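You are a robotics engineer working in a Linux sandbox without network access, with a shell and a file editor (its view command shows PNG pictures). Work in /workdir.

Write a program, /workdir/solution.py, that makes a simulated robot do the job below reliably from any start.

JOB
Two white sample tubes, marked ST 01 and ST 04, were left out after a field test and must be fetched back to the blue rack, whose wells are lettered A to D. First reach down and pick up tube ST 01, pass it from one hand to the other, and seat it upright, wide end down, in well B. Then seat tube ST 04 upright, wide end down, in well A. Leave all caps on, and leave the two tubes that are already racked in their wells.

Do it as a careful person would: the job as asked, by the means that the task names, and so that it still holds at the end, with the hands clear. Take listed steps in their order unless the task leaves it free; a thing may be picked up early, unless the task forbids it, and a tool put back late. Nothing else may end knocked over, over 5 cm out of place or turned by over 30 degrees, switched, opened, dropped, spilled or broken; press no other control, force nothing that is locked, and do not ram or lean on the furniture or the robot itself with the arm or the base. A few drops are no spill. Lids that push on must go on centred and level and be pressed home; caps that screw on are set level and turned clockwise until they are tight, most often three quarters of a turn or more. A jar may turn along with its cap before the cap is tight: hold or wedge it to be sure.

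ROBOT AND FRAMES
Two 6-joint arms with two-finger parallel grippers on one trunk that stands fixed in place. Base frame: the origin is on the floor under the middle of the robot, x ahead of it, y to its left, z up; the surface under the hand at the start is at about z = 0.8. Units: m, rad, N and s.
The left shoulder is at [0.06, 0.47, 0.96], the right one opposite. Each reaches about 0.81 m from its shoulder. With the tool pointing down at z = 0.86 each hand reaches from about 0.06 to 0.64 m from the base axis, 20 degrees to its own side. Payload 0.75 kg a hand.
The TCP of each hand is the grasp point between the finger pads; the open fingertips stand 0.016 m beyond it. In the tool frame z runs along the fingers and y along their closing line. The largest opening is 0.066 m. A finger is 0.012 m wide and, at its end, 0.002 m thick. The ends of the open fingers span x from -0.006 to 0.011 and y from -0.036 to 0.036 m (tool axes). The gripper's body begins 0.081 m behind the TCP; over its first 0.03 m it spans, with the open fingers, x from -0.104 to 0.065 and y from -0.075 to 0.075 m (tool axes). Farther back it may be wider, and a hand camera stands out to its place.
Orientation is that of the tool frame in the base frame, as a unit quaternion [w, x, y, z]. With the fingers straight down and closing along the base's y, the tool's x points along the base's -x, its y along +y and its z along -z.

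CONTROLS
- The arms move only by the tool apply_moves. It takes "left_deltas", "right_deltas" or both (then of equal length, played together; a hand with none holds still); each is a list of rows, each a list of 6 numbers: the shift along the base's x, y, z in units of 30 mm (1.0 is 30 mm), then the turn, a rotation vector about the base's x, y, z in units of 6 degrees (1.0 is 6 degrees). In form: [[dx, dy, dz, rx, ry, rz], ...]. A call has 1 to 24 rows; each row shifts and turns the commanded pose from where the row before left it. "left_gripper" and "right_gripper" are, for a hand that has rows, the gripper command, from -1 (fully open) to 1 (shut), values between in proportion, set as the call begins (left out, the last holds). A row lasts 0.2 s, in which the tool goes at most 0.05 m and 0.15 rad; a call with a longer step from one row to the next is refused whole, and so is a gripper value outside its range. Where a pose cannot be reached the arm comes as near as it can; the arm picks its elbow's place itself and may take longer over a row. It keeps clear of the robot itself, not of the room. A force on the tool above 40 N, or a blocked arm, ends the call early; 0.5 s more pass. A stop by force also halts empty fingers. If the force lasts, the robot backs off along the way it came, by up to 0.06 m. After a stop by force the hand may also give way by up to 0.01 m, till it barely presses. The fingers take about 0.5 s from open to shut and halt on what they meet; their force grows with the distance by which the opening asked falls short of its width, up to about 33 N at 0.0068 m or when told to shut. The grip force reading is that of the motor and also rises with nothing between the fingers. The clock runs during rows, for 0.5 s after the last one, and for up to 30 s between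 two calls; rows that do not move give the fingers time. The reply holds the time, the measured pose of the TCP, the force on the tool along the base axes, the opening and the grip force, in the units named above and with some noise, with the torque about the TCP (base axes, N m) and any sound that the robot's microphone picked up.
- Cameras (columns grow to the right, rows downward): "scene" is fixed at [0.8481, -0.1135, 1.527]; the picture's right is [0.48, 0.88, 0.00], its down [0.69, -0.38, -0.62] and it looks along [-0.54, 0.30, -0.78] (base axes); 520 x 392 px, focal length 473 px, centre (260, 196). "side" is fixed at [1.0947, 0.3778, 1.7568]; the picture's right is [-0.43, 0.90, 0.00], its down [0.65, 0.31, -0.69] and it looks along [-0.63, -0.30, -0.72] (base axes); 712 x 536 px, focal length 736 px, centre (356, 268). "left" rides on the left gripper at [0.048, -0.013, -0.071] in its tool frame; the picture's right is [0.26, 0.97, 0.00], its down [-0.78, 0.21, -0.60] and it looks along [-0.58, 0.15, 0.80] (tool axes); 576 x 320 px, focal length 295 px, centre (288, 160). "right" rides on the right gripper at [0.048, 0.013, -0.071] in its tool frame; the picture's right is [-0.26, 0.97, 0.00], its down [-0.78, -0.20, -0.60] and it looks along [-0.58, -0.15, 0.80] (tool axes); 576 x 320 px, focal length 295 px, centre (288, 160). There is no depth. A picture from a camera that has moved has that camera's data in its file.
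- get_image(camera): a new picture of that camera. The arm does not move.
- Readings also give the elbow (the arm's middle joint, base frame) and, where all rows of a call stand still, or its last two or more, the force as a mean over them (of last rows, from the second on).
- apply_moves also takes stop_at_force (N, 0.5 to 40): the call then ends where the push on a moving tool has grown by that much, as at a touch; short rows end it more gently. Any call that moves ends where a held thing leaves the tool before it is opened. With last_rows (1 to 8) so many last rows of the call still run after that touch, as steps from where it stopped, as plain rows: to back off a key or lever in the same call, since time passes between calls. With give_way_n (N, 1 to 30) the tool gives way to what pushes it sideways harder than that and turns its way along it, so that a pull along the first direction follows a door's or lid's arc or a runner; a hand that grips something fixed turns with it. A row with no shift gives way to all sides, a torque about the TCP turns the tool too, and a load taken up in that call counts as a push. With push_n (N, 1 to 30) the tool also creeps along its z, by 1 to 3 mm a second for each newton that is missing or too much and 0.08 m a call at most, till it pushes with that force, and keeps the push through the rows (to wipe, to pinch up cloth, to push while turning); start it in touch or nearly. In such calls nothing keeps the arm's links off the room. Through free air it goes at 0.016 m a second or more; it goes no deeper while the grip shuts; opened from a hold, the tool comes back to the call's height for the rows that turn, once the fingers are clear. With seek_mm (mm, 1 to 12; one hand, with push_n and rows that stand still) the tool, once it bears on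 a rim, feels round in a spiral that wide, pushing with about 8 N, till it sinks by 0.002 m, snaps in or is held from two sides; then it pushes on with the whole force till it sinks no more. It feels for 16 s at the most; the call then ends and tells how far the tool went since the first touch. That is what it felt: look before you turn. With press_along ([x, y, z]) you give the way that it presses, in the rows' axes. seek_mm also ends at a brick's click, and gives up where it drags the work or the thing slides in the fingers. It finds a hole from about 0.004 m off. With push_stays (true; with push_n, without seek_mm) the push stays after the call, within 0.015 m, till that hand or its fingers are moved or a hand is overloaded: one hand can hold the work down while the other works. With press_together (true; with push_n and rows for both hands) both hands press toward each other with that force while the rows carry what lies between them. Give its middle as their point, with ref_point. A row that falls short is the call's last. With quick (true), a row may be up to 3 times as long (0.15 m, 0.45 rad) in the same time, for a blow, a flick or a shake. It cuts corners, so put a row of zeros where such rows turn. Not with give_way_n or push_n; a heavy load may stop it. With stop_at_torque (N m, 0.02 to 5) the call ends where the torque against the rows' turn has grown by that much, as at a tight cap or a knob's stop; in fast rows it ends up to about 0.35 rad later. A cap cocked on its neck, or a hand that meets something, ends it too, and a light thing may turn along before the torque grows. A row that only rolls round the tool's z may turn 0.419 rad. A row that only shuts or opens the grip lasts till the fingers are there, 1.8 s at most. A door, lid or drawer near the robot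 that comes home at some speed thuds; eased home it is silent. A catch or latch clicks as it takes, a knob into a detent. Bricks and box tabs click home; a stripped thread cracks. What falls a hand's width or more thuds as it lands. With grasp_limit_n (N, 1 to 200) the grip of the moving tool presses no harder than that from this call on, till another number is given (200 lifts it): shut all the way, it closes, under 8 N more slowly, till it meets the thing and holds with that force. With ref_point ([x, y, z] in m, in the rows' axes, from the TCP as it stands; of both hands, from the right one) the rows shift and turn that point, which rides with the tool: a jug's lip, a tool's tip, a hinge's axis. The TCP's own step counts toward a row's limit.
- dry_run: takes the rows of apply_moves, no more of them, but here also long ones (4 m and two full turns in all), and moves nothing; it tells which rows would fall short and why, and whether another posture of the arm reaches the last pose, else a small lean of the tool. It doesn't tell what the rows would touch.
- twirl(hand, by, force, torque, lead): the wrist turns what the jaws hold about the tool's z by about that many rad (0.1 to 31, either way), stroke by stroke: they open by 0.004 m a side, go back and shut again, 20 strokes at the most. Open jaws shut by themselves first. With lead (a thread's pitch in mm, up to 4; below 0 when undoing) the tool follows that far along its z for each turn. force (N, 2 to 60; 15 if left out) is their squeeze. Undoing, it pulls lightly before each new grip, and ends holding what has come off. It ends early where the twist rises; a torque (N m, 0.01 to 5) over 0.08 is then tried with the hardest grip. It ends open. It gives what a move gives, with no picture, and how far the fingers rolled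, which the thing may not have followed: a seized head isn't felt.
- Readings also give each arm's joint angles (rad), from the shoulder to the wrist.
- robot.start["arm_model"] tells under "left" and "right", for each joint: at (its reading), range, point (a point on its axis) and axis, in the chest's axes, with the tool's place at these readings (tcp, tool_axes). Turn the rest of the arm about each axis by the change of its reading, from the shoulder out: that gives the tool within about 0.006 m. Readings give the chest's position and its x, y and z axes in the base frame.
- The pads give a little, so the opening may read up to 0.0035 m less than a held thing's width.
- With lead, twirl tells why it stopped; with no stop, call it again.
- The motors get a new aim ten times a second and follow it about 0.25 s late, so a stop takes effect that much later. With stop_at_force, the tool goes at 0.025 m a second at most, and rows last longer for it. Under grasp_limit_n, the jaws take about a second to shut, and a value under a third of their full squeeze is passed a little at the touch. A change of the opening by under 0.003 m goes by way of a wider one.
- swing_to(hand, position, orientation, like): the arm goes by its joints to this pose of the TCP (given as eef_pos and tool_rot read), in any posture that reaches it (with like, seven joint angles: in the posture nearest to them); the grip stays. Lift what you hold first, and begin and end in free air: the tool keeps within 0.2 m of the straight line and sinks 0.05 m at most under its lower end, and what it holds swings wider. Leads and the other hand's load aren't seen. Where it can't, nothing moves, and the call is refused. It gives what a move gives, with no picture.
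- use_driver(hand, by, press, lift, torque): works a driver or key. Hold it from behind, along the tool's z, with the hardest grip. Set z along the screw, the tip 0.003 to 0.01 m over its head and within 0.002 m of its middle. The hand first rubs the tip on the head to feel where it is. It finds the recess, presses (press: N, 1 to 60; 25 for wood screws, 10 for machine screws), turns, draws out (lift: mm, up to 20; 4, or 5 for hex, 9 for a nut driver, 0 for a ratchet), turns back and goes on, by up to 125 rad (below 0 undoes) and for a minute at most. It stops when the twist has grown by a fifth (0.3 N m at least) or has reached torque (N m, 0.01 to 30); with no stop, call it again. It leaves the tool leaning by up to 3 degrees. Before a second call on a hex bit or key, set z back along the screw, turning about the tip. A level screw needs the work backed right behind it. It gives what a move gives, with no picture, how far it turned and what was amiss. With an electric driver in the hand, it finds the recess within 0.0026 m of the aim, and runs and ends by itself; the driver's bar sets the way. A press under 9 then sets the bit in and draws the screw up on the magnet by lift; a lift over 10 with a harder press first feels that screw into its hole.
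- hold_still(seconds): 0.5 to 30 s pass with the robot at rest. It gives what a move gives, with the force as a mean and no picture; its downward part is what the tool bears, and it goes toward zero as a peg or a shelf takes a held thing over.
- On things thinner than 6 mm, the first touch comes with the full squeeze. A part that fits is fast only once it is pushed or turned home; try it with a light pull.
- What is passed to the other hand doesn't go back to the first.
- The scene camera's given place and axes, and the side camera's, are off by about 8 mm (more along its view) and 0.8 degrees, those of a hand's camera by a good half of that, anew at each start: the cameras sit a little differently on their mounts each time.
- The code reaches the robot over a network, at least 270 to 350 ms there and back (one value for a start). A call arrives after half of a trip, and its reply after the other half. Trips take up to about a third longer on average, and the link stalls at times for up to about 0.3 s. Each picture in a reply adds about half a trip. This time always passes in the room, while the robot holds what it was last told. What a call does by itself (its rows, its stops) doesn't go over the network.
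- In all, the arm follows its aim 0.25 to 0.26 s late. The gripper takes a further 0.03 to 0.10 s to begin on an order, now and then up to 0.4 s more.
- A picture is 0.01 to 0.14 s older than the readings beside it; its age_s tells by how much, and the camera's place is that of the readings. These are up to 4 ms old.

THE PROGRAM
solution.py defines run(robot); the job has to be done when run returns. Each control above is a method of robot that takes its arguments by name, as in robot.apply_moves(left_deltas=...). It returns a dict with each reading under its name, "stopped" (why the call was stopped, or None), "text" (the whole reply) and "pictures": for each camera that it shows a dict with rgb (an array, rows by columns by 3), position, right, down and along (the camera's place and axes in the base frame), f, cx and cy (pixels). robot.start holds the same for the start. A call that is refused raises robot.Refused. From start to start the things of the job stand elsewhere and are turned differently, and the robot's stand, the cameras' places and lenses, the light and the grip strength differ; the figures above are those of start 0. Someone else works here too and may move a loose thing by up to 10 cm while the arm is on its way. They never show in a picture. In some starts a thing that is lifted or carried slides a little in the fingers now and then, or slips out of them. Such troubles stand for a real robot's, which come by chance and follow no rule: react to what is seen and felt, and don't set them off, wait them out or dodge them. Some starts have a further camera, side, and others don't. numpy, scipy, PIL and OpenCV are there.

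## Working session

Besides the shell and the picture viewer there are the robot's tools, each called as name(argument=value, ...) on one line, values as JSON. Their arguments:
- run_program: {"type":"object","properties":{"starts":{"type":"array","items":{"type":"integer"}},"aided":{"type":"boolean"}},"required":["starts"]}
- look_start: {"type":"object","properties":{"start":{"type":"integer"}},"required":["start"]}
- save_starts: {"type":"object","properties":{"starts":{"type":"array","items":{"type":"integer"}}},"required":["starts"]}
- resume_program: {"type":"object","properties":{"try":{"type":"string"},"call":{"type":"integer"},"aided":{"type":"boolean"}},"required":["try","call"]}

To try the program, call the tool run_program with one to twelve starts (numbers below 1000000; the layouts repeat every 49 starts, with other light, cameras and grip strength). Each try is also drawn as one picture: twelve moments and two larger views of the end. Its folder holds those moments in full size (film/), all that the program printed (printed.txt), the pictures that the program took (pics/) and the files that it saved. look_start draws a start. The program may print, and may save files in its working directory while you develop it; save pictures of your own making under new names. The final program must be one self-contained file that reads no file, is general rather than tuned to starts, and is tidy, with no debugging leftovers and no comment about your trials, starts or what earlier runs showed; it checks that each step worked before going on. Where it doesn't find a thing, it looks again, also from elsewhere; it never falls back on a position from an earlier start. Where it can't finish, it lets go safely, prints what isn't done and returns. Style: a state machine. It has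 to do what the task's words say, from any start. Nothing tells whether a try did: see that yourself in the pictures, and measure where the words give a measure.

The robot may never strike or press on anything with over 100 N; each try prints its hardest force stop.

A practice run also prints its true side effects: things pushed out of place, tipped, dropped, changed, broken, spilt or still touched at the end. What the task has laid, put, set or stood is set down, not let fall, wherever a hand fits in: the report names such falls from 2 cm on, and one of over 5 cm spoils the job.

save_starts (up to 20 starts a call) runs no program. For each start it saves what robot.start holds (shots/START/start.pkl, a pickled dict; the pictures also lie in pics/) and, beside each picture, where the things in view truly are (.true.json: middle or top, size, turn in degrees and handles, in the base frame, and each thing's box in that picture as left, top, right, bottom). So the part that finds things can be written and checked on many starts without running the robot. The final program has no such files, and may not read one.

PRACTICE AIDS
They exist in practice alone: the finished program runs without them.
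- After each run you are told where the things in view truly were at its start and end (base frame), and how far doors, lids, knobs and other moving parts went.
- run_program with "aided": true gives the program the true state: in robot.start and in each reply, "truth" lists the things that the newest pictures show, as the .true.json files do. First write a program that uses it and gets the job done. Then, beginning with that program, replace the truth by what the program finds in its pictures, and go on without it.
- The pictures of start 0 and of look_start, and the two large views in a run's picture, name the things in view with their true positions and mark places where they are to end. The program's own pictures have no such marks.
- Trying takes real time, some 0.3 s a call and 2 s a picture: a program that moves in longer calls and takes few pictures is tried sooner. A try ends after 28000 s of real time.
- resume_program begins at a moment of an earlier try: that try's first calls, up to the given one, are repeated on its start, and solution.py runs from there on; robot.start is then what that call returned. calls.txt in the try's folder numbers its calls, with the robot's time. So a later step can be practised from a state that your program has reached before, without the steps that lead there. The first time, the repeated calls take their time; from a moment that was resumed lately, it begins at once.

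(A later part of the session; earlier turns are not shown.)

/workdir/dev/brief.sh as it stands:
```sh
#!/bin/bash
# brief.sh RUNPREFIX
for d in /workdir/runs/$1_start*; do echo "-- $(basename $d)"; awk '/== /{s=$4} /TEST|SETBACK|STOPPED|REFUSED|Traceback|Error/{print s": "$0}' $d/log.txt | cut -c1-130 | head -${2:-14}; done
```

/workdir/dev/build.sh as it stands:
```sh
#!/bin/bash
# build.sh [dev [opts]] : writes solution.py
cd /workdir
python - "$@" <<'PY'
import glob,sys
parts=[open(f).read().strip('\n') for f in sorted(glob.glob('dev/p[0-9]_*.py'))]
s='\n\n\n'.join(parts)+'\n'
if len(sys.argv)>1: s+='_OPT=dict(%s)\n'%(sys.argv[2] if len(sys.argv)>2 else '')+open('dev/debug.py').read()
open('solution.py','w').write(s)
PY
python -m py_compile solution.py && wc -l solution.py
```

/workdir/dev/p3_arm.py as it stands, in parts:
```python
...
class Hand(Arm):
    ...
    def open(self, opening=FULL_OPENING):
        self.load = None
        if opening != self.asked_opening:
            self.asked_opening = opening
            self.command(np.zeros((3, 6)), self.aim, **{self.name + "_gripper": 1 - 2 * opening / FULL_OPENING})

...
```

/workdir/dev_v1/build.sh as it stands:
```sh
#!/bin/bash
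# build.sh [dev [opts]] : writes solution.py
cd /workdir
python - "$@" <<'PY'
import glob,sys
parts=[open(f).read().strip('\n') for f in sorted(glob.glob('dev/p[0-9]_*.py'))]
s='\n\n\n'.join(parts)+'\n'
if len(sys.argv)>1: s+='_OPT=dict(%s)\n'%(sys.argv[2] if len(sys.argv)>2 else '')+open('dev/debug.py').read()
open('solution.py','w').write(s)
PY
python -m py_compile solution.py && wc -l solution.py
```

```bash
cd /workdir/runs; grep -v "rack F\|rack left\|rack right\|label" 041_start30/log.txt | cut -c1-190 | awk '/TEST DROP/{c++} c>=1' | head -105
```

```text
  51.9 #37 TEST DROP left [0.621 0.147 0.899]
  58.1 #38 !! SETBACK the tube has left the left hand
  58.1 #38 == DRAW_BACK right ST 01
  58.1 #38   glided left lead [-0.1, -2.6, 0.2, -10.3, -0.7, 10.3] miss [0.0, 0.0, 0.0] [0.0, 0.0, 0.0]
  59.9 #39   glided right lead [0.2, -0.7, -0.3, -0.1, -0.1, 0.2] miss [0.0, 0.0, 0.0] [0.0, 0.0, 0.0]
  59.9 #39 == SURVEY right ST 01
  59.9 #40   truth new [([0.739, 0.135, 0.816], 93)]
  59.9 #41   stays False ST 01 [0.581 0.088 0.8  ] cam [ 0.9  -0.14  1.52]
  59.9 #41   stays False ST 01 [0.581 0.088 0.8  ] cam [ 1.27 -0.28  2.15]
  59.9 #41   route left 2 cpu 0.0 q [15.3, -27.5, 108.0, -0.1, 69.3, 0.6] p [0.36  0.393 1.132]
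  70.5 #45   arrived left miss [-0.7, 0.2, -2.7] dq [-0.0, 0.1, 0.3, 0.0, 0.2, 0.1]
  70.5 #47   stays False ST 01 [0.581 0.088 0.8  ] cam [ 0.9  -0.14  1.52]
  70.5 #47   stays False ST 01 [0.581 0.088 0.8  ] cam [ 1.27 -0.28  2.15]
  70.5 #47   stays None ST 01 [0.672 0.207 0.819] cam [ 0.9  -0.14  1.52]
  70.5 #47   stock [ 0.585 -0.108  0.8  ] [('ST 04', [0.417, 0.088, 0.8], [0.0, 0.0, 1.0]), ('ST 01', [0.672, 0.207, 0.819], [0.72, -0.69, -0.04])] [([0.739, 0.135, 0.816], 93), ([0.415, 0.0
  70.5 #47 == CHOOSE right ST 01
  70.5 #47 == REACH left ST 01
  70.5 #47   route left 2 cpu 0.0 q [32.2, 37.6, 59.4, 6.6, 43.3, 26.5] p [0.608 0.113 0.972]
  84.1 #48   arrived left miss [1.8, -2.2, 7.2] dq [0.0, -0.4, -0.3, 0.2, -0.5, 0.1]
  84.1 #49   stays None ST 01 [0.672 0.207 0.819] cam [ 0.9  -0.14  1.52]
  87.2 #51   arrived left miss [1.4, -2.6, 7.6] dq [0.2, -0.4, -0.4, -0.0, -0.4, 0.3]
  87.2 #52   stays None ST 01 [0.672 0.207 0.819] cam [ 0.9  -0.14  1.52]
  87.2 #54   track 11 l ('like 0.95 26/30', [-1.3, -0.4, 2.2], [0.1, 0.1, 0.6])
  87.2 #54   error left [4.1, 5.6, -0.4] [0.7, 0.4, -0.3] misfit [-0.8, -0.4, 0.1]
  90.8 #55   route left 2 cpu 0.0 q [26.7, 56.8, 36.6, 1.0, 46.8, 157.7] p [0.697 0.154 0.903]
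  90.8 #56   stays None ST 01 [0.672 0.207 0.819] cam [ 0.9  -0.14  1.52]
  95.8 #58   arrived left miss [2.9, 0.2, 7.9] dq [-0.1, -0.6, -0.1, -0.3, -0.5, 0.2]
  95.8 #59   stays None ST 01 [0.672 0.207 0.819] cam [ 0.9  -0.14  1.52]
 100.9 #61   arrived left miss [2.8, -0.0, 8.3] dq [-0.1, -0.3, -0.6, -0.2, -0.2, 0.5]
 100.9 #61 == GRASP left ST 01
 100.9 #62   stays None ST 01 [0.672 0.207 0.819] cam [ 0.9  -0.14  1.52]
 100.9 #64   track 12 l ('like 0.51 23/26', [3.7, 1.1, 0.6], [0.4, 0.5, -0.4])
 100.9 #64   error left [-1.1, 6.1, -2.3] [0.7, -0.5, -0.9] misfit [-1.1, 0.9, -0.7]
 106.7 #66 STOPPED stopped in row 3 (left hand): the force on the tool passed its limit at 40 N (the readings are from after the stop); the commanded pose is now the measured one
 106.7 #66 !! SETBACK the left arm was stopped: stopped in row 3 (left hand): the force on the tool passed its limit at 40 N (the readings are from after the stop); the commanded pose is now
 106.7 #66 == DRAW_BACK left ST 01
 115.5 #69   glided left lead [-0.1, -0.1, 2.4, -0.1, -0.9, 0.0] miss [-2.0, -0.2, -5.4] [0.4, 1.0, 0.2]
 117.6 #70   glided right lead [0.2, -0.5, -0.3, -0.2, -0.0, 0.3] miss [0.0, 0.0, 0.0] [0.0, 0.0, 0.0]
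 117.6 #70 == SURVEY left ST 01
 117.6 #72   stays None ST 01 [0.672 0.207 0.819] cam [ 0.9  -0.14  1.52]
 117.6 #72   stays None ST 01 [0.672 0.207 0.819] cam [ 0.9  -0.14  1.52]
 117.6 #72   stock [ 0.585 -0.108  0.8  ] [('ST 04', [0.417, 0.088, 0.8], [0.0, 0.0, 1.0]), ('ST 01', [0.672, 0.207, 0.819], [0.72, -0.69, -0.04])] [([0.739, 0.135, 0.816], 93), ([0.415, 0.0
 117.6 #72 == CHOOSE left ST 01
 117.6 #72 == REACH left ST 01
 117.6 #72   route left 2 cpu 0.0 q [30.0, 34.7, 62.3, 4.1, 45.9, 16.2] p [0.608 0.147 0.976]
 125.4 #73   arrived left miss [-0.1, -1.5, 1.7] dq [0.2, -0.2, 0.1, -0.2, -0.4, 0.1]
 125.4 #74   stays None ST 01 [0.672 0.207 0.819] cam [ 0.9  -0.14  1.52]
 130.6 #76   arrived left miss [-0.5, -1.0, 2.2] dq [0.1, -0.3, 0.2, -0.0, -0.2, -0.1]
 130.6 #77   stays None ST 01 [0.672 0.207 0.819] cam [ 0.9  -0.14  1.52]
 130.6 #79   track 13 l ('like 0.98 26/30', [-1.7, -0.2, -0.4], [-0.1, -0.2, 0.3])
 130.6 #79   error left [2.6, 4.2, -0.8] [1.2, -0.0, -0.5] misfit [-1.1, -1.0, 0.1]
 134.1 #80   route left 2 cpu 0.0 q [26.5, 57.3, 35.3, 1.5, 47.6, 158.0] p [0.697 0.154 0.903]
 134.1 #81   stays None ST 01 [0.672 0.207 0.819] cam [ 0.9  -0.14  1.52]
 139.2 #83   arrived left miss [3.1, -1.2, 8.6] dq [0.0, -0.2, -0.9, -0.2, 0.0, 0.6]
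 139.2 #84   stays None ST 01 [0.672 0.207 0.819] cam [ 0.9  -0.14  1.52]
 144.5 #86   arrived left miss [3.0, -0.1, 9.2] dq [-0.1, -0.3, -0.8, 0.1, 0.0, -0.1]
 144.5 #86 == GRASP left ST 01
 144.5 #87   stays None ST 01 [0.672 0.207 0.819] cam [ 0.9  -0.14  1.52]
 144.5 #89   track 14 l ('like 0.48 22/26', [2.9, 0.6, -0.5], [0.2, 0.3, -0.8])
 144.5 #89   error left [-2.0, 6.1, -2.3] [0.8, -1.0, -1.0] misfit [-1.4, 0.6, -0.8]
 149.8 #91   glided left lead [-0.1, -3.6, 0.2, -0.3, -0.7, 0.1] miss [0.9, -1.2, 3.0] [0.3, -0.5, 0.1]
 149.8 #92   track 15 l ('like 0.41 22/24', [-0.8, -0.2, -0.3], [-0.0, -0.0, -0.0])
 149.8 #92   error left [-1.4, 6.3, -2.1] [0.7, -0.9, -1.0] misfit [-0.8, -0.0, -0.3]
 161.6 #98   glided left lead [0.1, -3.9, -0.4, 0.0, -0.1, -0.2] miss [-2.2, 1.0, -11.5] [-1.1, 1.9, 0.2]
 161.6 #99   track 16 l ('like 0.33 14/15', [-0.8, -0.3, -0.3], [-0.1, -0.0, -0.3])
 161.6 #99   error left [-0.8, 6.6, -2.1] [0.4, -1.0, -0.9] misfit [-0.6, -0.3, 0.2]
 172.1 #105   glided left lead [0.0, -3.6, -0.5, 0.1, -0.2, -0.4] miss [-2.5, 2.3, -12.9] [-1.1, 2.2, 0.0]
 174.2 #106   closed left 0.0246
 174.2 #106 == LIFT left ST 01
 178.5 #108   glided left lead [-0.1, -3.9, -1.7, 0.1, 0.3, -0.6] miss [3.4, -0.5, 3.8] [-0.3, -1.3, -0.1]
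 178.5 #109   truth new [([0.739, 0.144, 0.853], 110)]
 178.5 #110   track 17 FF ('like 0.54 47/50', [6.0, 8.5, -12.3], [0.7, 3.4, -10.9])
 178.5 #110   error left [1.4, 13.7, -0.1] [0.6, -1.0, -1.4] misfit [-1.8, -3.7, -1.2]
 178.5 #110   grip left h 47.8 off [-17.4, 4.5] pitch -52.7 roll 0.0 0.0241
 178.5 #110 == PRESENT left ST 01
 178.5 #110   route left 4 cpu 0.3 q [56.8, 36.6, 99.3, 159.5, 103.5, 25.4] p [ 0.295 -0.009  1.108]
 181.7 #111 STOPPED stopped in row 3 (left hand): the force on the tool passed its limit at 40 N (the readings are from after the stop); the commanded pose is now the measured one
 181.7 #111 !! SETBACK the left arm was stopped: stopped in row 3 (left hand): the force on the tool passed its limit at 40 N (the readings are from after the stop); the commanded pose is no
 181.7 #111 == DRAW_BACK right ST 01
 181.7 #111   glided right lead [0.2, -0.4, -0.3, -0.2, -0.0, 0.3] miss [0.0, 0.0, 0.0] [0.0, 0.0, 0.0]
 181.7 #111 == SURVEY right ST 01
 181.7 #112   truth new [([0.736, 0.145, 0.866], 110)]
 181.7 #113   stock [ 0.585 -0.108  0.8  ] [('ST 04', [0.417, 0.088, 0.8], [0.0, 0.0, 1.0]), ('ST 01', [0.668, 0.205, 0.891], [0.74, -0.62, -0.25])] [([0.736, 0.145, 0.866], 110), ([0.415, 0
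 181.7 #113 == CHOOSE right ST 01
 181.7 #115   track 18 FF ('like 0.53 41/41', [0.0, 4.2, -1.6], [-0.9, 0.3, -3.1])
 181.7 #115   error left [2.4, 12.6, 1.3] [3.5, 1.4, -1.2] misfit [2.5, -1.1, -1.0]
 181.7 #115   grip left h 47.8 off [-17.4, 4.5] pitch -52.7 roll 0.0 0.0241
 181.7 #115 == PRESENT right ST 01
 181.7 #115   route left 4 cpu 0.1 q [71.5, 59.9, 54.2, 10.5, -78.8, 167.5] p [ 0.311 -0.157  1.095]
 187.8 #116 TEXT heard: thud, thud
 187.8 #116 STOPPED stopped (left hand): the force on the tool passed its limit at 40 N (the readings are from after the stop); the commanded pose is now the measured one
 187.8 #116 !! SETBACK the tube has left the left hand
 187.8 #116 == DRAW_BACK right ST 01
 194.0 #118   glided left lead [0.2, -2.7, 1.3, -0.2, -0.0, 0.1] miss [2.0, -1.7, 0.9] [0.1, -0.2, -0.1]
 195.8 #119   glided right lead [0.2, -0.4, -0.3, -0.2, -0.0, 0.3] miss [0.0, 0.0, 0.0] [0.0, 0.0, 0.0]
 195.8 #119 == SURVEY right ST 01
 195.8 #120   truth new [([0.66, 0.105, 0.816], 93)]
 195.8 #121   stays False ST 01 [0.63  0.229 0.8  ] cam [ 0.9  -0.14  1.52]
 195.8 #121   stays False ST 01 [0.63  0.229 0.8  ] cam [ 1.27 -0.28  2.15]
 195.8 #121   route left 2 cpu 0.0 q [15.3, -27.6, 108.0, 1.1, 68.8, 1.6] p [0.359 0.395 1.131]
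 205.1 #124   arrived left miss [0.3, 1.0, -1.6] dq [-0.3, 0.1, 0.1, 0.1, 0.3, -0.5]
 205.1 #126   stays False ST 01 [0.63  0.229 0.8  ] cam [ 0.9  -0.14  1.52]
 205.1 #126   stays False ST 01 [0.63  0.229 0.8  ] cam [ 1.27 -0.28  2.15]
 205.1 #126   stock [ 0.585 -0.108  0.8  ] [('ST 04', [0.417, 0.088, 0.8], [0.0, 0.0, 1.0]), ('ST 01', [0.585, 0.165, 0.819], [0.82, -0.57, -0.04])] [([0.66, 0.105, 0.816], 93), ([0.415, 0.0
 205.1 #126 == CHOOSE right ST 01
```

View /workdir/runs/041_start30/film.png

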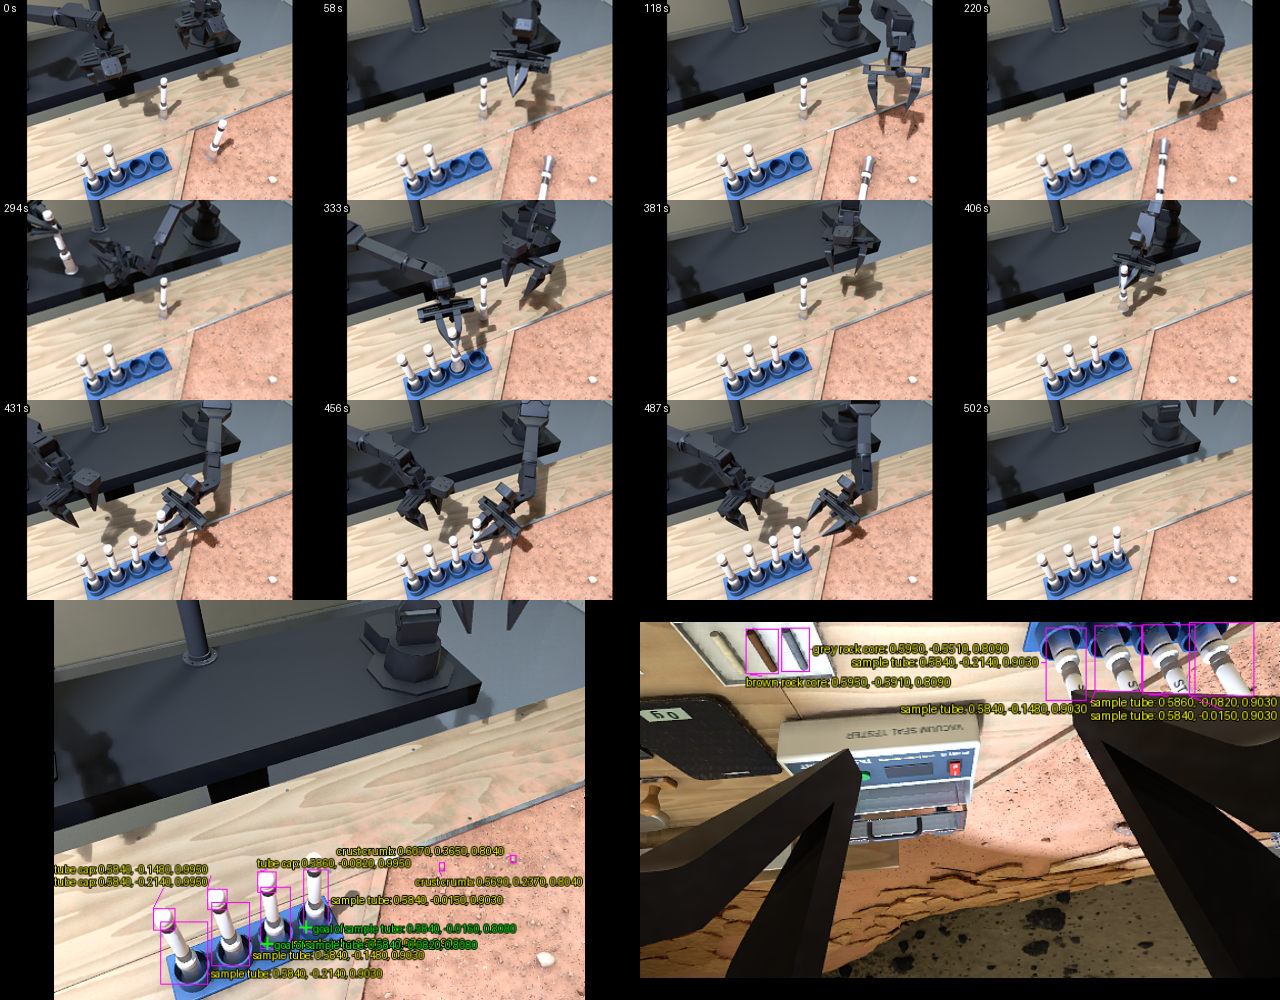

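```bash
cd /workdir/dev; ./build.sh dev "rand=3,fib=0.03,seed=1"; rm -rf ../runs/0[0-2]*/replies.pkl; df -h /workdir | tail -1
```

```text
2237 solution.py
/dev/vda        252G   12G   70G  14% /
```

run_program(starts=[2,5,9,16,20,25,33,41], aided=true)

```text
start 2: the program ran to its end; ended at 357 s after 243 calls; force stops 0; side effects: none; picture: runs/042_start2/film.png
truly, at the start (base frame, m): sample tube middle [0.539, 0.145, 0.895], turned 32.0 degrees; rack well B top [0.534, -0.082, 0.808], turned -90.0 degrees; sample tube middle [0.466, 0.069, 0.895], turned -77.0 degrees; rack well A top [0.534, -0.016, 0.808], turned -90.0 degrees; tube cap middle [0.464, 0.069, 0.987], turned -77.0 degrees; tube cap middle [0.534, -0.148, 0.995], turned -80.0 degrees; tube cap middle [0.534, -0.214, 0.995], turned -105.0 degrees; tube cap middle [0.539, 0.145, 0.986], turned 32.0 degrees; sample tube middle [0.534, -0.148, 0.903], turned -80.0 degrees; sample tube middle [0.534, -0.214, 0.903], turned -105.0 degrees; blue tube rack middle [0.53, -0.115, 0.819], turned -90.0 degrees; crust crumb middle [0.505, 0.209, 0.804], turned -71.0 degrees; crust crumb middle [0.519, 0.237, 0.804], turned -37.0 degrees; crust crumb middle [0.584, 0.248, 0.804], turned 28.0 degrees; crust crumb middle [0.554, 0.321, 0.804], turned 0.0 degrees; crust crumb middle [0.677, 0.041, 0.803], turned 41.0 degrees
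truly, at the end (base frame, m): sample tube middle [0.533, -0.085, 0.903], turned -115.0 degrees; rack well B top [0.532, -0.083, 0.808], turned -90.0 degrees; sample tube middle [0.531, -0.017, 0.903], turned -113.0 degrees; rack well A top [0.531, -0.017, 0.808], turned -90.0 degrees; tube cap middle [0.533, -0.215, 0.995], turned -105.0 degrees; tube cap middle [0.533, -0.149, 0.995], turned -80.0 degrees; sample tube middle [0.533, -0.215, 0.903], turned -105.0 degrees; tube cap middle [0.533, -0.085, 0.995], turned -115.0 degrees; crust crumb middle [0.519, 0.237, 0.804], turned -37.0 degrees; sample tube middle [0.533, -0.149, 0.903], turned -80.0 degrees; grey rock core middle [0.545, -0.551, 0.809], turned -90.0 degrees; crust crumb middle [0.584, 0.248, 0.804], turned 28.0 degrees; brown rock core middle [0.545, -0.591, 0.809], turned -90.0 degrees; white core tray middle [0.545, -0.59, 0.806], turned -90.0 degrees; tube cap middle [0.531, -0.017, 0.995], turned -113.0 degrees; cream rock core middle [0.545, -0.631, 0.809], turned -90.0 degrees
truly, parts that move: tester power switch turns from 0 (shut) to 18 (open) degrees: -0 at the start, -0 to -0 on the way, -0 at the end
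Both tubes are seated in their wells.

start 5: the program ran to its end; ended at 422 s after 306 calls; force stops 0; side effects: none; picture: runs/042_start5/film.png
truly, at the start (base frame, m): sample tube middle [0.631, 0.284, 0.895], turned 175.0 degrees; rack well B top [0.584, -0.082, 0.808], turned -90.0 degrees; sample tube middle [0.483, 0.167, 0.895], turned -134.0 degrees; rack well A top [0.584, -0.016, 0.808], turned -90.0 degrees; tube cap middle [0.584, -0.148, 0.995], turned -80.0 degrees; tube cap middle [0.483, 0.167, 0.986], turned -134.0 degrees; sample tube middle [0.584, -0.148, 0.903], turned -80.0 degrees; tube cap middle [0.584, -0.214, 0.995], turned -105.0 degrees; blue tube rack middle [0.58, -0.115, 0.819], turned -90.0 degrees; sample tube middle [0.584, -0.214, 0.903], turned -105.0 degrees; crust crumb middle [0.555, 0.209, 0.804], turned -71.0 degrees; gravel stone middle [0.537, 0.776, 0.805], turned 44.0 degrees; pebble middle [0.546, 0.813, 0.804], turned -47.0 degrees; gravel stone middle [0.543, 0.839, 0.805], turned -20.0 degrees; gravel stone middle [0.536, 0.866, 0.804], turned 48.0 degrees; crust crumb middle [0.569, 0.237, 0.804], turned -37.0 degrees
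truly, at the end (base frame, m): sample tube middle [0.583, -0.084, 0.903], turned -147.0 degrees; rack well B top [0.584, -0.082, 0.808], turned -90.0 degrees; sample tube middle [0.582, -0.016, 0.903], turned -165.0 degrees; rack well A top [0.584, -0.016, 0.808], turned -90.0 degrees; tube cap middle [0.584, -0.214, 0.995], turned -105.0 degrees; tube cap middle [0.584, -0.148, 0.995], turned -80.0 degrees; sample tube middle [0.584, -0.214, 0.903], turned -105.0 degrees; crust crumb middle [0.607, 0.365, 0.804], turned -38.0 degrees; crust crumb middle [0.604, 0.321, 0.804], turned 0.0 degrees; tube cap middle [0.583, -0.084, 0.995], turned -147.0 degrees; crust crumb middle [0.569, 0.237, 0.804], turned -37.0 degrees; crust crumb middle [0.555, 0.209, 0.804], turned -71.0 degrees; sample tube middle [0.584, -0.148, 0.903], turned -80.0 degrees; grey rock core middle [0.595, -0.551, 0.809], turned -90.0 degrees; crust crumb middle [0.616, 0.543, 0.804], turned -83.0 degrees; crust crumb middle [0.634, 0.248, 0.804], turned 28.0 degrees
Could not reach for the tube: the tube has left the left hand
Both tubes are seated in their wells.

start 9: the program ran to its end; ended at 465 s after 309 calls; force stops 0; side effects: none; picture: runs/042_start9/film.png
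truly, at the start (base frame, m): sample tube middle [0.533, 0.168, 0.895], turned -137.0 degrees; rack well B top [0.534, -0.082, 0.808], turned -90.0 degrees; sample tube middle [0.397, 0.129, 0.895], turned 73.0 degrees; rack well A top [0.534, -0.016, 0.808], turned -90.0 degrees; tube cap middle [0.397, 0.129, 0.986], turned 73.0 degrees; tube cap middle [0.533, 0.168, 0.986], turned -137.0 degrees; tube cap middle [0.534, -0.148, 0.995], turned -80.0 degrees; tube cap middle [0.534, -0.214, 0.995], turned -105.0 degrees; sample tube middle [0.534, -0.148, 0.903], turned -80.0 degrees; crust crumb middle [0.505, 0.209, 0.804], turned -71.0 degrees; sample tube middle [0.534, -0.214, 0.903], turned -105.0 degrees; crust crumb middle [0.519, 0.237, 0.804], turned -37.0 degrees; blue tube rack middle [0.53, -0.115, 0.819], turned -90.0 degrees; crust crumb middle [0.555, 0.197, 0.803], turned 88.0 degrees; crust crumb middle [0.564, 0.212, 0.803], turned 82.0 degrees; crust crumb middle [0.554, 0.321, 0.804], turned 0.0 degrees
truly, at the end (base frame, m): sample tube middle [0.533, -0.082, 0.903], turned -77.0 degrees; rack well B top [0.534, -0.082, 0.808], turned -90.0 degrees; sample tube middle [0.535, -0.016, 0.903], turned 42.0 degrees; rack well A top [0.534, -0.016, 0.808], turned -90.0 degrees; tube cap middle [0.534, -0.214, 0.995], turned -105.0 degrees; tube cap middle [0.534, -0.148, 0.995], turned -80.0 degrees; sample tube middle [0.534, -0.214, 0.903], turned -105.0 degrees; tube cap middle [0.533, -0.082, 0.995], turned -77.0 degrees; crust crumb middle [0.557, 0.365, 0.804], turned -38.0 degrees; sample tube middle [0.534, -0.148, 0.903], turned -80.0 degrees; crust crumb middle [0.554, 0.321, 0.804], turned 0.0 degrees; crust crumb middle [0.519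, 0.237, 0.804], turned -37.0 degrees; grey rock core middle [0.545, -0.551, 0.809], turned -90.0 degrees; crust crumb middle [0.505, 0.209, 0.804], turned -71.0 degrees; brown rock core middle [0.545, -0.591, 0.809], turned -90.0 degrees; white core tray middle [0.545, -0.59, 0.806], turned -90.0 degrees
truly, parts that move: tester power switch turns from 0 (shut) to 18 (open) degrees: -0 at the start, -0 to -0 on the way, -0 at the end
Could not bring the tube over its well: the tube has left the right hand
Both tubes are seated in their wells.

start 16: the program ran to its end; ended at 691 s after 431 calls; force stops 0; side effects: none; picture: runs/042_start16/film.png
truly, at the start (base frame, m): sample tube middle [0.542, 0.174, 0.895], turned 143.0 degrees; rack well B top [0.534, -0.082, 0.808], turned -90.0 degrees; sample tube middle [0.437, 0.029, 0.895], turned 43.0 degrees; rack well A top [0.534, -0.016, 0.808], turned -90.0 degrees; tube cap middle [0.437, 0.029, 0.986], turned 43.0 degrees; tube cap middle [0.534, -0.148, 0.995], turned -80.0 degrees; tube cap middle [0.534, -0.214, 0.995], turned -105.0 degrees; sample tube middle [0.534, -0.148, 0.903], turned -80.0 degrees; gravel stone middle [0.487, 0.776, 0.805], turned 44.0 degrees; gravel stone middle [0.497, 0.79, 0.803], turned -33.0 degrees; pebble middle [0.496, 0.813, 0.804], turned -47.0 degrees; sample tube middle [0.534, -0.214, 0.903], turned -105.0 degrees; gravel stone middle [0.493, 0.839, 0.805], turned -20.0 degrees; gravel stone middle [0.486, 0.866, 0.804], turned 48.0 degrees; pebble middle [0.517, 0.793, 0.804], turned -64.0 degrees; crust crumb middle [0.519, 0.706, 0.803], turned -22.0 degrees
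truly, at the end (base frame, m): sample tube middle [0.534, -0.082, 0.903], turned 44.0 degrees; rack well B top [0.534, -0.082, 0.808], turned -90.0 degrees; sample tube middle [0.534, -0.015, 0.903], turned 2.0 degrees; rack well A top [0.534, -0.016, 0.808], turned -90.0 degrees; tube cap middle [0.534, -0.214, 0.995], turned -105.0 degrees; tube cap middle [0.534, -0.148, 0.995], turned -80.0 degrees; sample tube middle [0.534, -0.214, 0.903], turned -105.0 degrees; tube cap middle [0.534, -0.082, 0.995], turned 44.0 degrees; sample tube middle [0.534, -0.148, 0.903], turned -80.0 degrees; crust crumb middle [0.554, 0.321, 0.804], turned 0.0 degrees; crust crumb middle [0.519, 0.237, 0.804], turned -37.0 degrees; crust crumb middle [0.505, 0.209, 0.804], turned -71.0 degrees; grey rock core middle [0.545, -0.551, 0.809], turned -90.0 degrees; brown rock core middle [0.545, -0.591, 0.809], turned -90.0 degrees; crust crumb middle [0.584, 0.248, 0.804], turned 28.0 degrees; white core tray middle [0.545, -0.59, 0.806], turned -90.0 degrees
truly, parts that move: tester power switch turns from 0 (shut) to 18 (open) degrees: -0 at the start, -0 to -0 on the way, -0 at the end; green test button slides from 0 (shut) to 4 (open) mm: -0 at the start, -0 to -0 on the way, -0 at the end; vent valve turns from 0 (shut) to 90 (open) degrees: 0 at the start, 0 to 0 on the way, 0 at the end; tester lid turns from 0 (shut) to 100 (open) degrees: -0 at the start, -0 to -0 on the way, -0 at the end
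Could not grasp the tube: the fingers have missed the tube
Could not grasp the tube: the tube has left the left hand
Could not grasp the tube: the tube has left the left hand
Both tubes are seated in their wells.

start 20: the program ran to its end; ended at 342 s after 209 calls; force stops 0; side effects: none; picture: runs/042_start20/film.png
truly, at the start (base frame, m): sample tube middle [0.541, 0.165, 0.895], turned 103.0 degrees; rack well B top [0.534, -0.082, 0.808], turned -90.0 degrees; sample tube middle [0.442, 0.07, 0.895], turned 126.0 degrees; rack well A top [0.534, -0.016, 0.808], turned -90.0 degrees; tube cap middle [0.442, 0.07, 0.986], turned 126.0 degrees; tube cap middle [0.534, -0.148, 0.995], turned -80.0 degrees; tube cap middle [0.534, -0.214, 0.995], turned -105.0 degrees; sample tube middle [0.534, -0.148, 0.903], turned -80.0 degrees; gravel stone middle [0.487, 0.776, 0.805], turned 44.0 degrees; gravel stone middle [0.497, 0.789, 0.803], turned -33.0 degrees; pebble middle [0.496, 0.813, 0.804], turned -47.0 degrees; gravel stone middle [0.493, 0.839, 0.805], turned -20.0 degrees; sample tube middle [0.534, -0.214, 0.903], turned -105.0 degrees; pebble middle [0.517, 0.793, 0.804], turned -64.0 degrees; gravel stone middle [0.486, 0.866, 0.804], turned 48.0 degrees; crust crumb middle [0.519, 0.706, 0.803], turned -22.0 degrees
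truly, at the end (base frame, m): sample tube middle [0.532, -0.082, 0.903], turned -65.0 degrees; rack well B top [0.534, -0.082, 0.808], turned -90.0 degrees; sample tube middle [0.541, -0.014, 0.849], turned -116.0 degrees; rack well A top [0.534, -0.016, 0.808], turned -90.0 degrees; tube cap middle [0.534, -0.214, 0.995], turned -105.0 degrees; tube cap middle [0.534, -0.148, 0.995], turned -80.0 degrees; sample tube middle [0.534, -0.214, 0.903], turned -105.0 degrees; tube cap middle [0.532, -0.082, 0.995], turned -65.0 degrees; sample tube middle [0.534, -0.148, 0.903], turned -80.0 degrees; grey rock core middle [0.545, -0.551, 0.809], turned -90.0 degrees; brown rock core middle [0.545, -0.591, 0.809], turned -90.0 degrees; white core tray middle [0.545, -0.59, 0.806], turned -90.0 degrees; cream rock core middle [0.545, -0.631, 0.809], turned -90.0 degrees
truly, parts that move: tester power switch turns from 0 (shut) to 18 (open) degrees: -0 at the start, -0 to -0 on the way, -0 at the end
Could not bring the tube over its well: the tube has left the left hand
Could not choose the next tube and the hand for it: ST 04 is out of reach
Could not choose the next tube and the hand for it: ST 04 is out of reach
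Could not choose the next tube and the hand for it: ST 04 is out of reach
Could not choose the next tube and the hand for it: ST 04 is out of reach
Could not choose the next tube and the hand for it: ST 04 is out of reach
Could not choose the next tube and the hand for it: ST 04 is out of reach
Could not choose the next tube and the hand for it: ST 04 is out of reach
Could not choose the next tube and the hand for it: ST 04 is out of reach
Could not choose the next tube and the hand for it: ST 04 is out of reach
Could not choose the next tube and the hand for it: ST 04 is out of reach
Could not choose the next tube and the hand for it: ST 04 is out of reach
Could not choose the next tube and the hand for it: ST 04 is out of reach
Could not choose the next tube and the hand for it: ST 04 is out of reach
Could not choose the next tube and the hand for it: ST 04 is out of reach
Could not choose the next tube and the hand for it: ST 04 is out of reach
Could not choose the next tube and the hand for it: ST 04 is out of reach
Could not choose the next tube and the hand for it: ST 04 is out of reach
Could not choose the next tube and the hand for it: ST 04 is out of reach
Could not choose the next tube and the hand for it: ST 04 is out of reach
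Not done: ST 04 is not seated in well A.

start 25: the program ran to its end; ended at 464 s after 301 calls; force stops 0; side effects: tube was dropped, not set down; picture: runs/042_start25/film.png
truly, at the start (base frame, m): sample tube middle [0.565, 0.272, 0.895], turned 66.0 degrees; rack well B top [0.584, -0.082, 0.808], turned -90.0 degrees; sample tube middle [0.447, 0.171, 0.895], turned 89.0 degrees; rack well A top [0.584, -0.016, 0.808], turned -90.0 degrees; tube cap middle [0.584, -0.148, 0.995], turned -80.0 degrees; tube cap middle [0.447, 0.171, 0.986], turned 89.0 degrees; tube cap middle [0.584, -0.214, 0.995], turned -105.0 degrees; sample tube middle [0.584, -0.148, 0.903], turned -80.0 degrees; sample tube middle [0.584, -0.214, 0.903], turned -105.0 degrees; blue tube rack middle [0.58, -0.115, 0.819], turned -90.0 degrees; gravel stone middle [0.537, 0.776, 0.805], turned 44.0 degrees; pebble middle [0.546, 0.813, 0.804], turned -47.0 degrees; gravel stone middle [0.547, 0.789, 0.803], turned -33.0 degrees; gravel stone middle [0.543, 0.839, 0.805], turned -20.0 degrees; gravel stone middle [0.536, 0.866, 0.804], turned 48.0 degrees; tube cap middle [0.565, 0.272, 0.986], turned 66.0 degrees
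truly, at the end (base frame, m): sample tube middle [0.585, -0.083, 0.903], turned -72.0 degrees; rack well B top [0.584, -0.082, 0.808], turned -90.0 degrees; sample tube middle [0.783, 0.104, 0.816], turned 87.0 degrees; rack well A top [0.584, -0.016, 0.808], turned -90.0 degrees; tube cap middle [0.584, -0.214, 0.995], turned -105.0 degrees; tube cap middle [0.584, -0.148, 0.995], turned -80.0 degrees; sample tube middle [0.584, -0.214, 0.903], turned -105.0 degrees; tube cap middle [0.585, -0.083, 0.995], turned -72.0 degrees; sample tube middle [0.584, -0.148, 0.903], turned -80.0 degrees; crust crumb middle [0.607, 0.365, 0.804], turned -38.0 degrees; crust crumb middle [0.604, 0.321, 0.804], turned 0.0 degrees; crust crumb middle [0.556, 0.552, 0.803], turned -69.0 degrees; crust crumb middle [0.569, 0.237, 0.804], turned -37.0 degrees; crust crumb middle [0.623, 0.44, 0.803], turned -72.0 degrees; grey rock core middle [0.595, -0.551, 0.809], turned -90.0 degrees; crust crumb middle [0.551, 0.597, 0.804], turned -1.0 degrees
Could not bring the tube over its well: the tube has left the left hand
Could not bring the tube over its well: the tube has left the left hand
Could not choose the next tube and the hand for it: ST 04 is out of reach
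Could not choose the next tube and the hand for it: ST 04 is out of reach
Could not choose the next tube and the hand for it: ST 04 is out of reach
Could not choose the next tube and the hand for it: ST 04 is out of reach
Could not choose the next tube and the hand for it: ST 04 is out of reach
Could not choose the next tube and the hand for it: ST 04 is out of reach
Could not choose the next tube and the hand for it: ST 04 is out of reach
Could not choose the next tube and the hand for it: ST 04 is out of reach
Could not choose the next tube and the hand for it: ST 04 is out of reach
Could not choose the next tube and the hand for it: ST 04 is out of reach
Could not choose the next tube and the hand for it: ST 04 is out of reach
Could not choose the next tube and the hand for it: ST 04 is out of reach
Could not choose the next tube and the hand for it: ST 04 is out of reach
Could not choose the next tube and the hand for it: ST 04 is out of reach
Could not choose the next tube and the hand for it: ST 04 is out of reach
Could not choose the next tube and the hand for it: ST 04 is out of reach
Could not choose the next tube and the hand for it: ST 04 is out of reach
Not done: ST 04 is not seated in well A.

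start 33: the program ran to its end; ended at 348 s after 239 calls; force stops 0; side effects: none; picture: runs/042_start33/film.png
truly, at the start (base frame, m): sample tube middle [0.555, 0.364, 0.895], turned -47.0 degrees; rack well B top [0.584, -0.032, 0.808], turned -90.0 degrees; sample tube middle [0.424, 0.301, 0.895], turned 55.0 degrees; rack well A top [0.584, 0.034, 0.808], turned -90.0 degrees; tube cap middle [0.424, 0.301, 0.986], turned 55.0 degrees; tube cap middle [0.584, -0.098, 0.995], turned -80.0 degrees; sample tube middle [0.584, -0.098, 0.903], turned -80.0 degrees; tube cap middle [0.584, -0.164, 0.995], turned -105.0 degrees; tube cap middle [0.555, 0.364, 0.986], turned -47.0 degrees; sample tube middle [0.584, -0.164, 0.903], turned -105.0 degrees; blue tube rack middle [0.58, -0.065, 0.819], turned -90.0 degrees; crust crumb middle [0.555, 0.259, 0.804], turned -71.0 degrees; crust crumb middle [0.569, 0.287, 0.804], turned -37.0 degrees; crust crumb middle [0.727, 0.091, 0.803], turned 41.0 degrees; crust crumb middle [0.685, 0.209, 0.801], turned 26.0 degrees
truly, at the end (base frame, m): sample tube middle [0.582, -0.031, 0.903], turned -23.0 degrees; rack well B top [0.584, -0.032, 0.808], turned -90.0 degrees; sample tube middle [0.583, 0.035, 0.903], turned 103.0 degrees; rack well A top [0.584, 0.034, 0.808], turned -90.0 degrees; tube cap middle [0.584, -0.164, 0.995], turned -105.0 degrees; tube cap middle [0.584, -0.098, 0.995], turned -80.0 degrees; crust crumb middle [0.569, 0.287, 0.804], turned -37.0 degrees; crust crumb middle [0.555, 0.259, 0.804], turned -71.0 degrees; sample tube middle [0.584, -0.164, 0.903], turned -105.0 degrees; grey rock core middle [0.595, -0.501, 0.809], turned -90.0 degrees; brown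 rock core middle [0.595, -0.541, 0.809], turned -90.0 degrees; white core tray middle [0.595, -0.54, 0.806], turned -90.0 degrees; crust crumb middle [0.605, 0.247, 0.803], turned 88.0 degrees; crust crumb middle [0.614, 0.262, 0.803], turned 82.0 degrees; cream rock core middle [0.595, -0.581, 0.809], turned -90.0 degrees; crust crumb middle [0.634, 0.298, 0.804], turned 28.0 degrees
truly, parts that move: tester power switch turns from 0 (shut) to 18 (open) degrees: -0 at the start, -0 to -0 on the way, -0 at the end
Could not reach for the tube: the tube has left the left hand
Both tubes are seated in their wells.

start 41: the program ran to its end; ended at 625 s after 426 calls; force stops 0; side effects: none; picture: runs/042_start41/film.png
truly, at the start (base frame, m): sample tube middle [0.607, 0.241, 0.895], turned -85.0 degrees; rack well B top [0.534, -0.032, 0.808], turned -90.0 degrees; sample tube middle [0.421, 0.092, 0.895], turned -86.0 degrees; rack well A top [0.534, 0.034, 0.808], turned -90.0 degrees; tube cap middle [0.421, 0.092, 0.986], turned -86.0 degrees; tube cap middle [0.534, -0.098, 0.995], turned -80.0 degrees; tube cap middle [0.534, -0.164, 0.995], turned -105.0 degrees; sample tube middle [0.534, -0.098, 0.903], turned -80.0 degrees; sample tube middle [0.534, -0.164, 0.903], turned -105.0 degrees; blue tube rack middle [0.53, -0.065, 0.819], turned -90.0 degrees; tube cap middle [0.607, 0.241, 0.986], turned -85.0 degrees; crust crumb middle [0.677, 0.091, 0.803], turned 41.0 degrees; gravel stone middle [0.487, 0.826, 0.805], turned 44.0 degrees
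truly, at the end (base frame, m): sample tube middle [0.533, -0.032, 0.903], turned -30.0 degrees; rack well B top [0.534, -0.032, 0.808], turned -90.0 degrees; sample tube middle [0.537, 0.034, 0.903], turned -122.0 degrees; rack well A top [0.534, 0.034, 0.808], turned -90.0 degrees; tube cap middle [0.534, -0.164, 0.995], turned -105.0 degrees; tube cap middle [0.534, -0.098, 0.995], turned -80.0 degrees; sample tube middle [0.534, -0.164, 0.903], turned -105.0 degrees; grey rock core middle [0.545, -0.501, 0.809], turned -90.0 degrees; brown rock core middle [0.545, -0.541, 0.809], turned -90.0 degrees; white core tray middle [0.545, -0.54, 0.806], turned -90.0 degrees; crust crumb middle [0.584, 0.298, 0.804], turned 28.0 degrees; tube cap middle [0.537, 0.034, 0.995], turned -122.0 degrees; cream rock core middle [0.545, -0.581, 0.809], turned -90.0 degrees; tube cap middle [0.533, -0.032, 0.995], turned -30.0 degrees; sample tube middle [0.534, -0.098, 0.903], turned -80.0 degrees; crust crumb middle [0.506, 0.602, 0.803], turned -69.0 degrees
truly, parts that move: tester lid turns from 0 (shut) to 100 (open) degrees: -0 at the start, -0 to -0 on the way, -0 at the end; tester power switch turns from 0 (shut) to 18 (open) degrees: -0 at the start, -0 to -0 on the way, -0 at the end; green test button slides from 0 (shut) to 4 (open) mm: -0 at the start, -0 to -0 on the way, -0 at the end
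Could not bring the tube over its well: the tube has left the right hand
Could not bring the tube over its well: the tube has left the right hand
Both tubes are seated in their wells.
```

```bash
cd /workdir/dev; ./brief.sh 042 30 | grep -v "FIB\|SETBACK"
```

```text
-- 042_start16
GRASP:  102.0 #63 TEST DROP left [ 0.313 -0.137  0.885]
GRASP:  158.6 #90 TEST DROP left [0.293 0.111 0.874]
GRASP:  266.0 #157 TEST DROP left [0.293 0.008 0.897]
PUT_DOWN:  352.4 #201 REFUSED swing_to it found no way there; nothing moved [56.1, 3.5, 0.0, 108.7, -62.0, -17.0, 88.7]
-- 042_start2
ALIGN:  156.3 #109 TEST DROP right [ 0.54  -0.09   0.875]
ALIGN:  167.3 #111 TEST DROP right [ 0.536 -0.096  0.872]
ALIGN:  177.6 #116 TEST DROP right [ 0.529 -0.1    0.83 ]
-- 042_start20
LET_GO:  103.5 #71 TEST DROP right [0.296 0.024 0.901]
LOWER:  166.4 #109 TEST DROP right [ 0.541 -0.074  0.828]
HOVER:  237.1 #156 REFUSED swing_to it found no way there; nothing moved [38.1, 18.8, 0.0, 86.8, 32.1, 21.2, -34.7]
HOVER:  240.3 #157 TEST DROP left [0.499 0.104 0.903]
-- 042_start25
OBSERVE:  117.4 #88 TEST DROP right [ 0.582 -0.072  0.873]
HOVER:  210.2 #156 TEST DROP left [0.438 0.153 0.848]
HOVER:  373.0 #254 TEST DROP left [0.608 0.107 0.936]
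-- 042_start33
REACH:   67.1 #45 TEST DROP left [0.354 0.004 0.886]
PRESENT:  124.0 #74 REFUSED swing_to it found no way there; nothing moved [52.5, 7.1, 0.0, 97.0, 50.3, 9.0, -57.0]
ALIGN:  202.2 #133 TEST DROP left [ 0.587 -0.025  0.841]
LOWER:  312.0 #210 TEST DROP left [0.593 0.037 0.828]
-- 042_start41
HOVER:  114.1 #83 TEST DROP right [0.244 0.162 0.954]
LIFT:  172.2 #123 TEST DROP right [0.24  0.16  0.845]
HOVER:  193.5 #139 TEST DROP right [ 0.508 -0.023  0.928]
HOVER:  410.0 #265 REFUSED swing_to it found no way there; nothing moved [59.0, 26.2, 0.0, 80.0, -52.1, 28.6, 57.1]
HOVER:  424.2 #276 REFUSED swing_to it found no way there; nothing moved [59.7, 41.7, 0.0, 63.3, 45.9, -29.0, -31.3]
-- 042_start5
REACH:   81.6 #63 TEST DROP left [ 0.37  -0.064  0.863]
LOWER:  246.4 #176 TEST DROP left [ 0.594 -0.077  0.808]
OBSERVE:  325.9 #231 TEST DROP left [0.592 0.005 0.873]
-- 042_start9
LIFT:   52.0 #37 TEST DROP left [0.53  0.171 0.8  ]
HOVER:  108.0 #77 TEST DROP right [ 0.291 -0.004  0.876]
PUT_DOWN:  197.8 #124 REFUSED swing_to it found no way there; nothing moved [63.9, 6.3, 0.0, 106.6, 7.7, -2.3, -10.6]
HOVER:  276.4 #171 REFUSED swing_to it found no way there; nothing moved [60.6, 15.0, 0.0, 84.7, -43.1, 40.0, 53.7]
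ALIGN:  300.8 #187 TEST DROP right [ 0.533 -0.081  0.857]
```

```bash
cd /workdir/runs; grep "stock\|truth new" 042_start20/log.txt | tail -21 | head -3 | cut -c1-260; grep "stock\|truth new" 042_start25/log.txt | tail -20 | head -4 | cut -c1-260; ls 042_start20/pics | tail -4; cd ../dev; sed -n '/^def fallen_tubes/,/^def [a-z_]*(/p' p1_vision.py; sed -n '/^TABLE_Z/,$p' p0_base.py | grep -v '^$' | head -50
```

```text
 234.5 #154   truth new [([0.442, 0.071, 0.942], 1)]
 247.8 #160   truth new [([0.541, -0.014, 0.849], 96)]
 256.6 #166   stock [ 0.54  -0.107  0.8  ] [('ST 04', [0.443, 0.046, 0.834], [0.9, -0.4, -0.15]), ('ST 01', [0.54, -0.074, 0.808], [0.0, 0.0, 1.0])] [([0.541, -0.014, 0.849], 96)]
 366.7 #249   truth new [([0.501, 0.007, 1.013], 17)]
 369.9 #252   truth new [([0.561, 0.042, 1.103], 2)]
 379.0 #256   truth new [([0.783, 0.104, 0.816], 93)]
 389.4 #263   stock [ 0.586 -0.116  0.8  ] [('ST 04', [0.691, 0.107, 0.819], [1.0, -0.03, -0.04]), ('ST 01', [0.586, -0.083, 0.808], [0.0, 0.0, 1.0])] [([0.783, 0.104, 0.816], 93)]
224_scene.json
224_scene.png
225_side.json
225_side.png
def fallen_tubes(view):
    """The fits of the tubes that a view shows lying or leaning, sought round what may be their bands."""
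    spots, count, fits = band_spots(view, 60), 80000, []
    for leaning in (False, True):
        rises = RANDOM.uniform(-15, 80, count) * DEG if leaning else np.full(count, -3 * DEG)
        axes = (about(2, RANDOM.uniform(-np.pi, np.pi, count)) @ about(1, -rises))[..., 0]
        bands = RANDOM.choice(TUBE_BANDS, count)
        heights = np.maximum(FOOT_RADIUS * np.cos(rises) + bands * np.sin(rises), 0.011)
        heights += TABLE_Z + leaning * RANDOM.uniform(0, WELL_RIM, count)
        rays = RANDOM.choice(spots, count) + RANDOM.normal(0, 0.004, (count, 3)) - view.camera.p
        places = view.camera.p + rays * ((heights - view.camera.p[2]) / rays[:, 2])[:, None]
        slack = slack_of(0.02, 5 * DEG) if leaning else slack_of((0.01, 0.01, 0.008 if view.hand else 0.002), 2 * DEG)
        for fit in search_tubes(view, places + (TUBE_MIDDLE - bands[:, None]) * axes, axes, slack, 4):
            fit.merit -= 0.2 * leaning
            fits.append(fit)
    return fits


def track_tube(views, expected, shift, tilt):
TABLE_Z = 0.8
WORK_AREA = np.array([[0.16, -0.55], [0.88, 0.62]])  # the part of the table that the hands can reach
DEG = np.pi / 180
RANDOM = np.random.default_rng(0)
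class Setback(Exception):
    """A step did not work; the job has to take stock before it goes on."""
# --------------------------------------------------------------------- geometry
def length(v):
    return np.linalg.norm(v, axis=-1)
def unit(v):
    return v / np.maximum(length(v)[..., None], 1e-12)
def turn(vector):
    return Rotation.from_rotvec(vector).as_matrix()
def turn_vector(matrix):
    return Rotation.from_matrix(matrix).as_rotvec()
def about(axis, angle):
    """Rotation matrices about the x (0), y (1) or z (2) axis."""
    i, j = (axis + 1) % 3, (axis + 2) % 3
    matrix = np.zeros(np.shape(angle) + (3, 3))
    matrix[..., axis, axis] = 1
    matrix[..., i, i] = matrix[..., j, j] = np.cos(angle)
    matrix[..., j, i], matrix[..., i, j] = np.sin(angle), -np.sin(angle)
    return matrix
SIDES = about(2, np.arange(0, 360, 10) * DEG)[..., 0]  # level directions all round
def transposed(matrix):
    return np.swapaxes(matrix, -1, -2)
def angle_between(a, b):
    return np.arctan2(length(np.cross(a, b)), (a * b).sum(-1))
def swing(a, b):
    """The least rotation that takes direction a to direction b."""
    return turn(unit(np.cross(a, b)) * angle_between(a, b))
def ramp(value, full):
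    return np.clip(value / full, 0.0, 1.0)
def within_work_area(points):
    return ((points[..., :2] > WORK_AREA[0]) & (points[..., :2] < WORK_AREA[1])).all(-1)
def table_grid(pitch, height):
    """Rows and columns of points that cover the work area at this height."""
    x, y = np.mgrid[slice(*WORK_AREA[:, 0], pitch), slice(*WORK_AREA[:, 1], pitch)]
    return np.dstack([x, y, np.full(x.shape, TABLE_Z + height)])
class Pose:
    """A rigid frame, or a row of them: position p and axes R (as columns)."""
    def __init__(self, p=(0, 0, 0), R=np.eye(3)):
        rows = np.broadcast_shapes(np.shape(p)[:-1], np.shape(R)[:-2])
        self.p, self.R = p + np.zeros(rows + (3,)), R + np.zeros(rows + (3, 3))
    def __matmul__(self, other):
        return Pose(self.p + (self.R @ other.p[..., None])[..., 0], self.R @ other.R)
    def __getitem__(self, rows):
        return Pose(self.p[rows], self.R[rows])
    @property
    def axis(self):
```

```bash
cd /workdir/runs; python -c "
from PIL import Image; import glob
ims=[Image.open(sorted(glob.glob(f'042_start{s}/pics/*_{c}.png'))[-1]).resize((560,420)) for s in (20,25) for c in ('scene','side')]
M=Image.new('RGB',(1120,840))
for i,m in enumerate(ims): M.paste(m,(560*(i%2),420*(i//2)))
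M.save('/workdir/dev/m2.png')"
```

```text
(no output)
```

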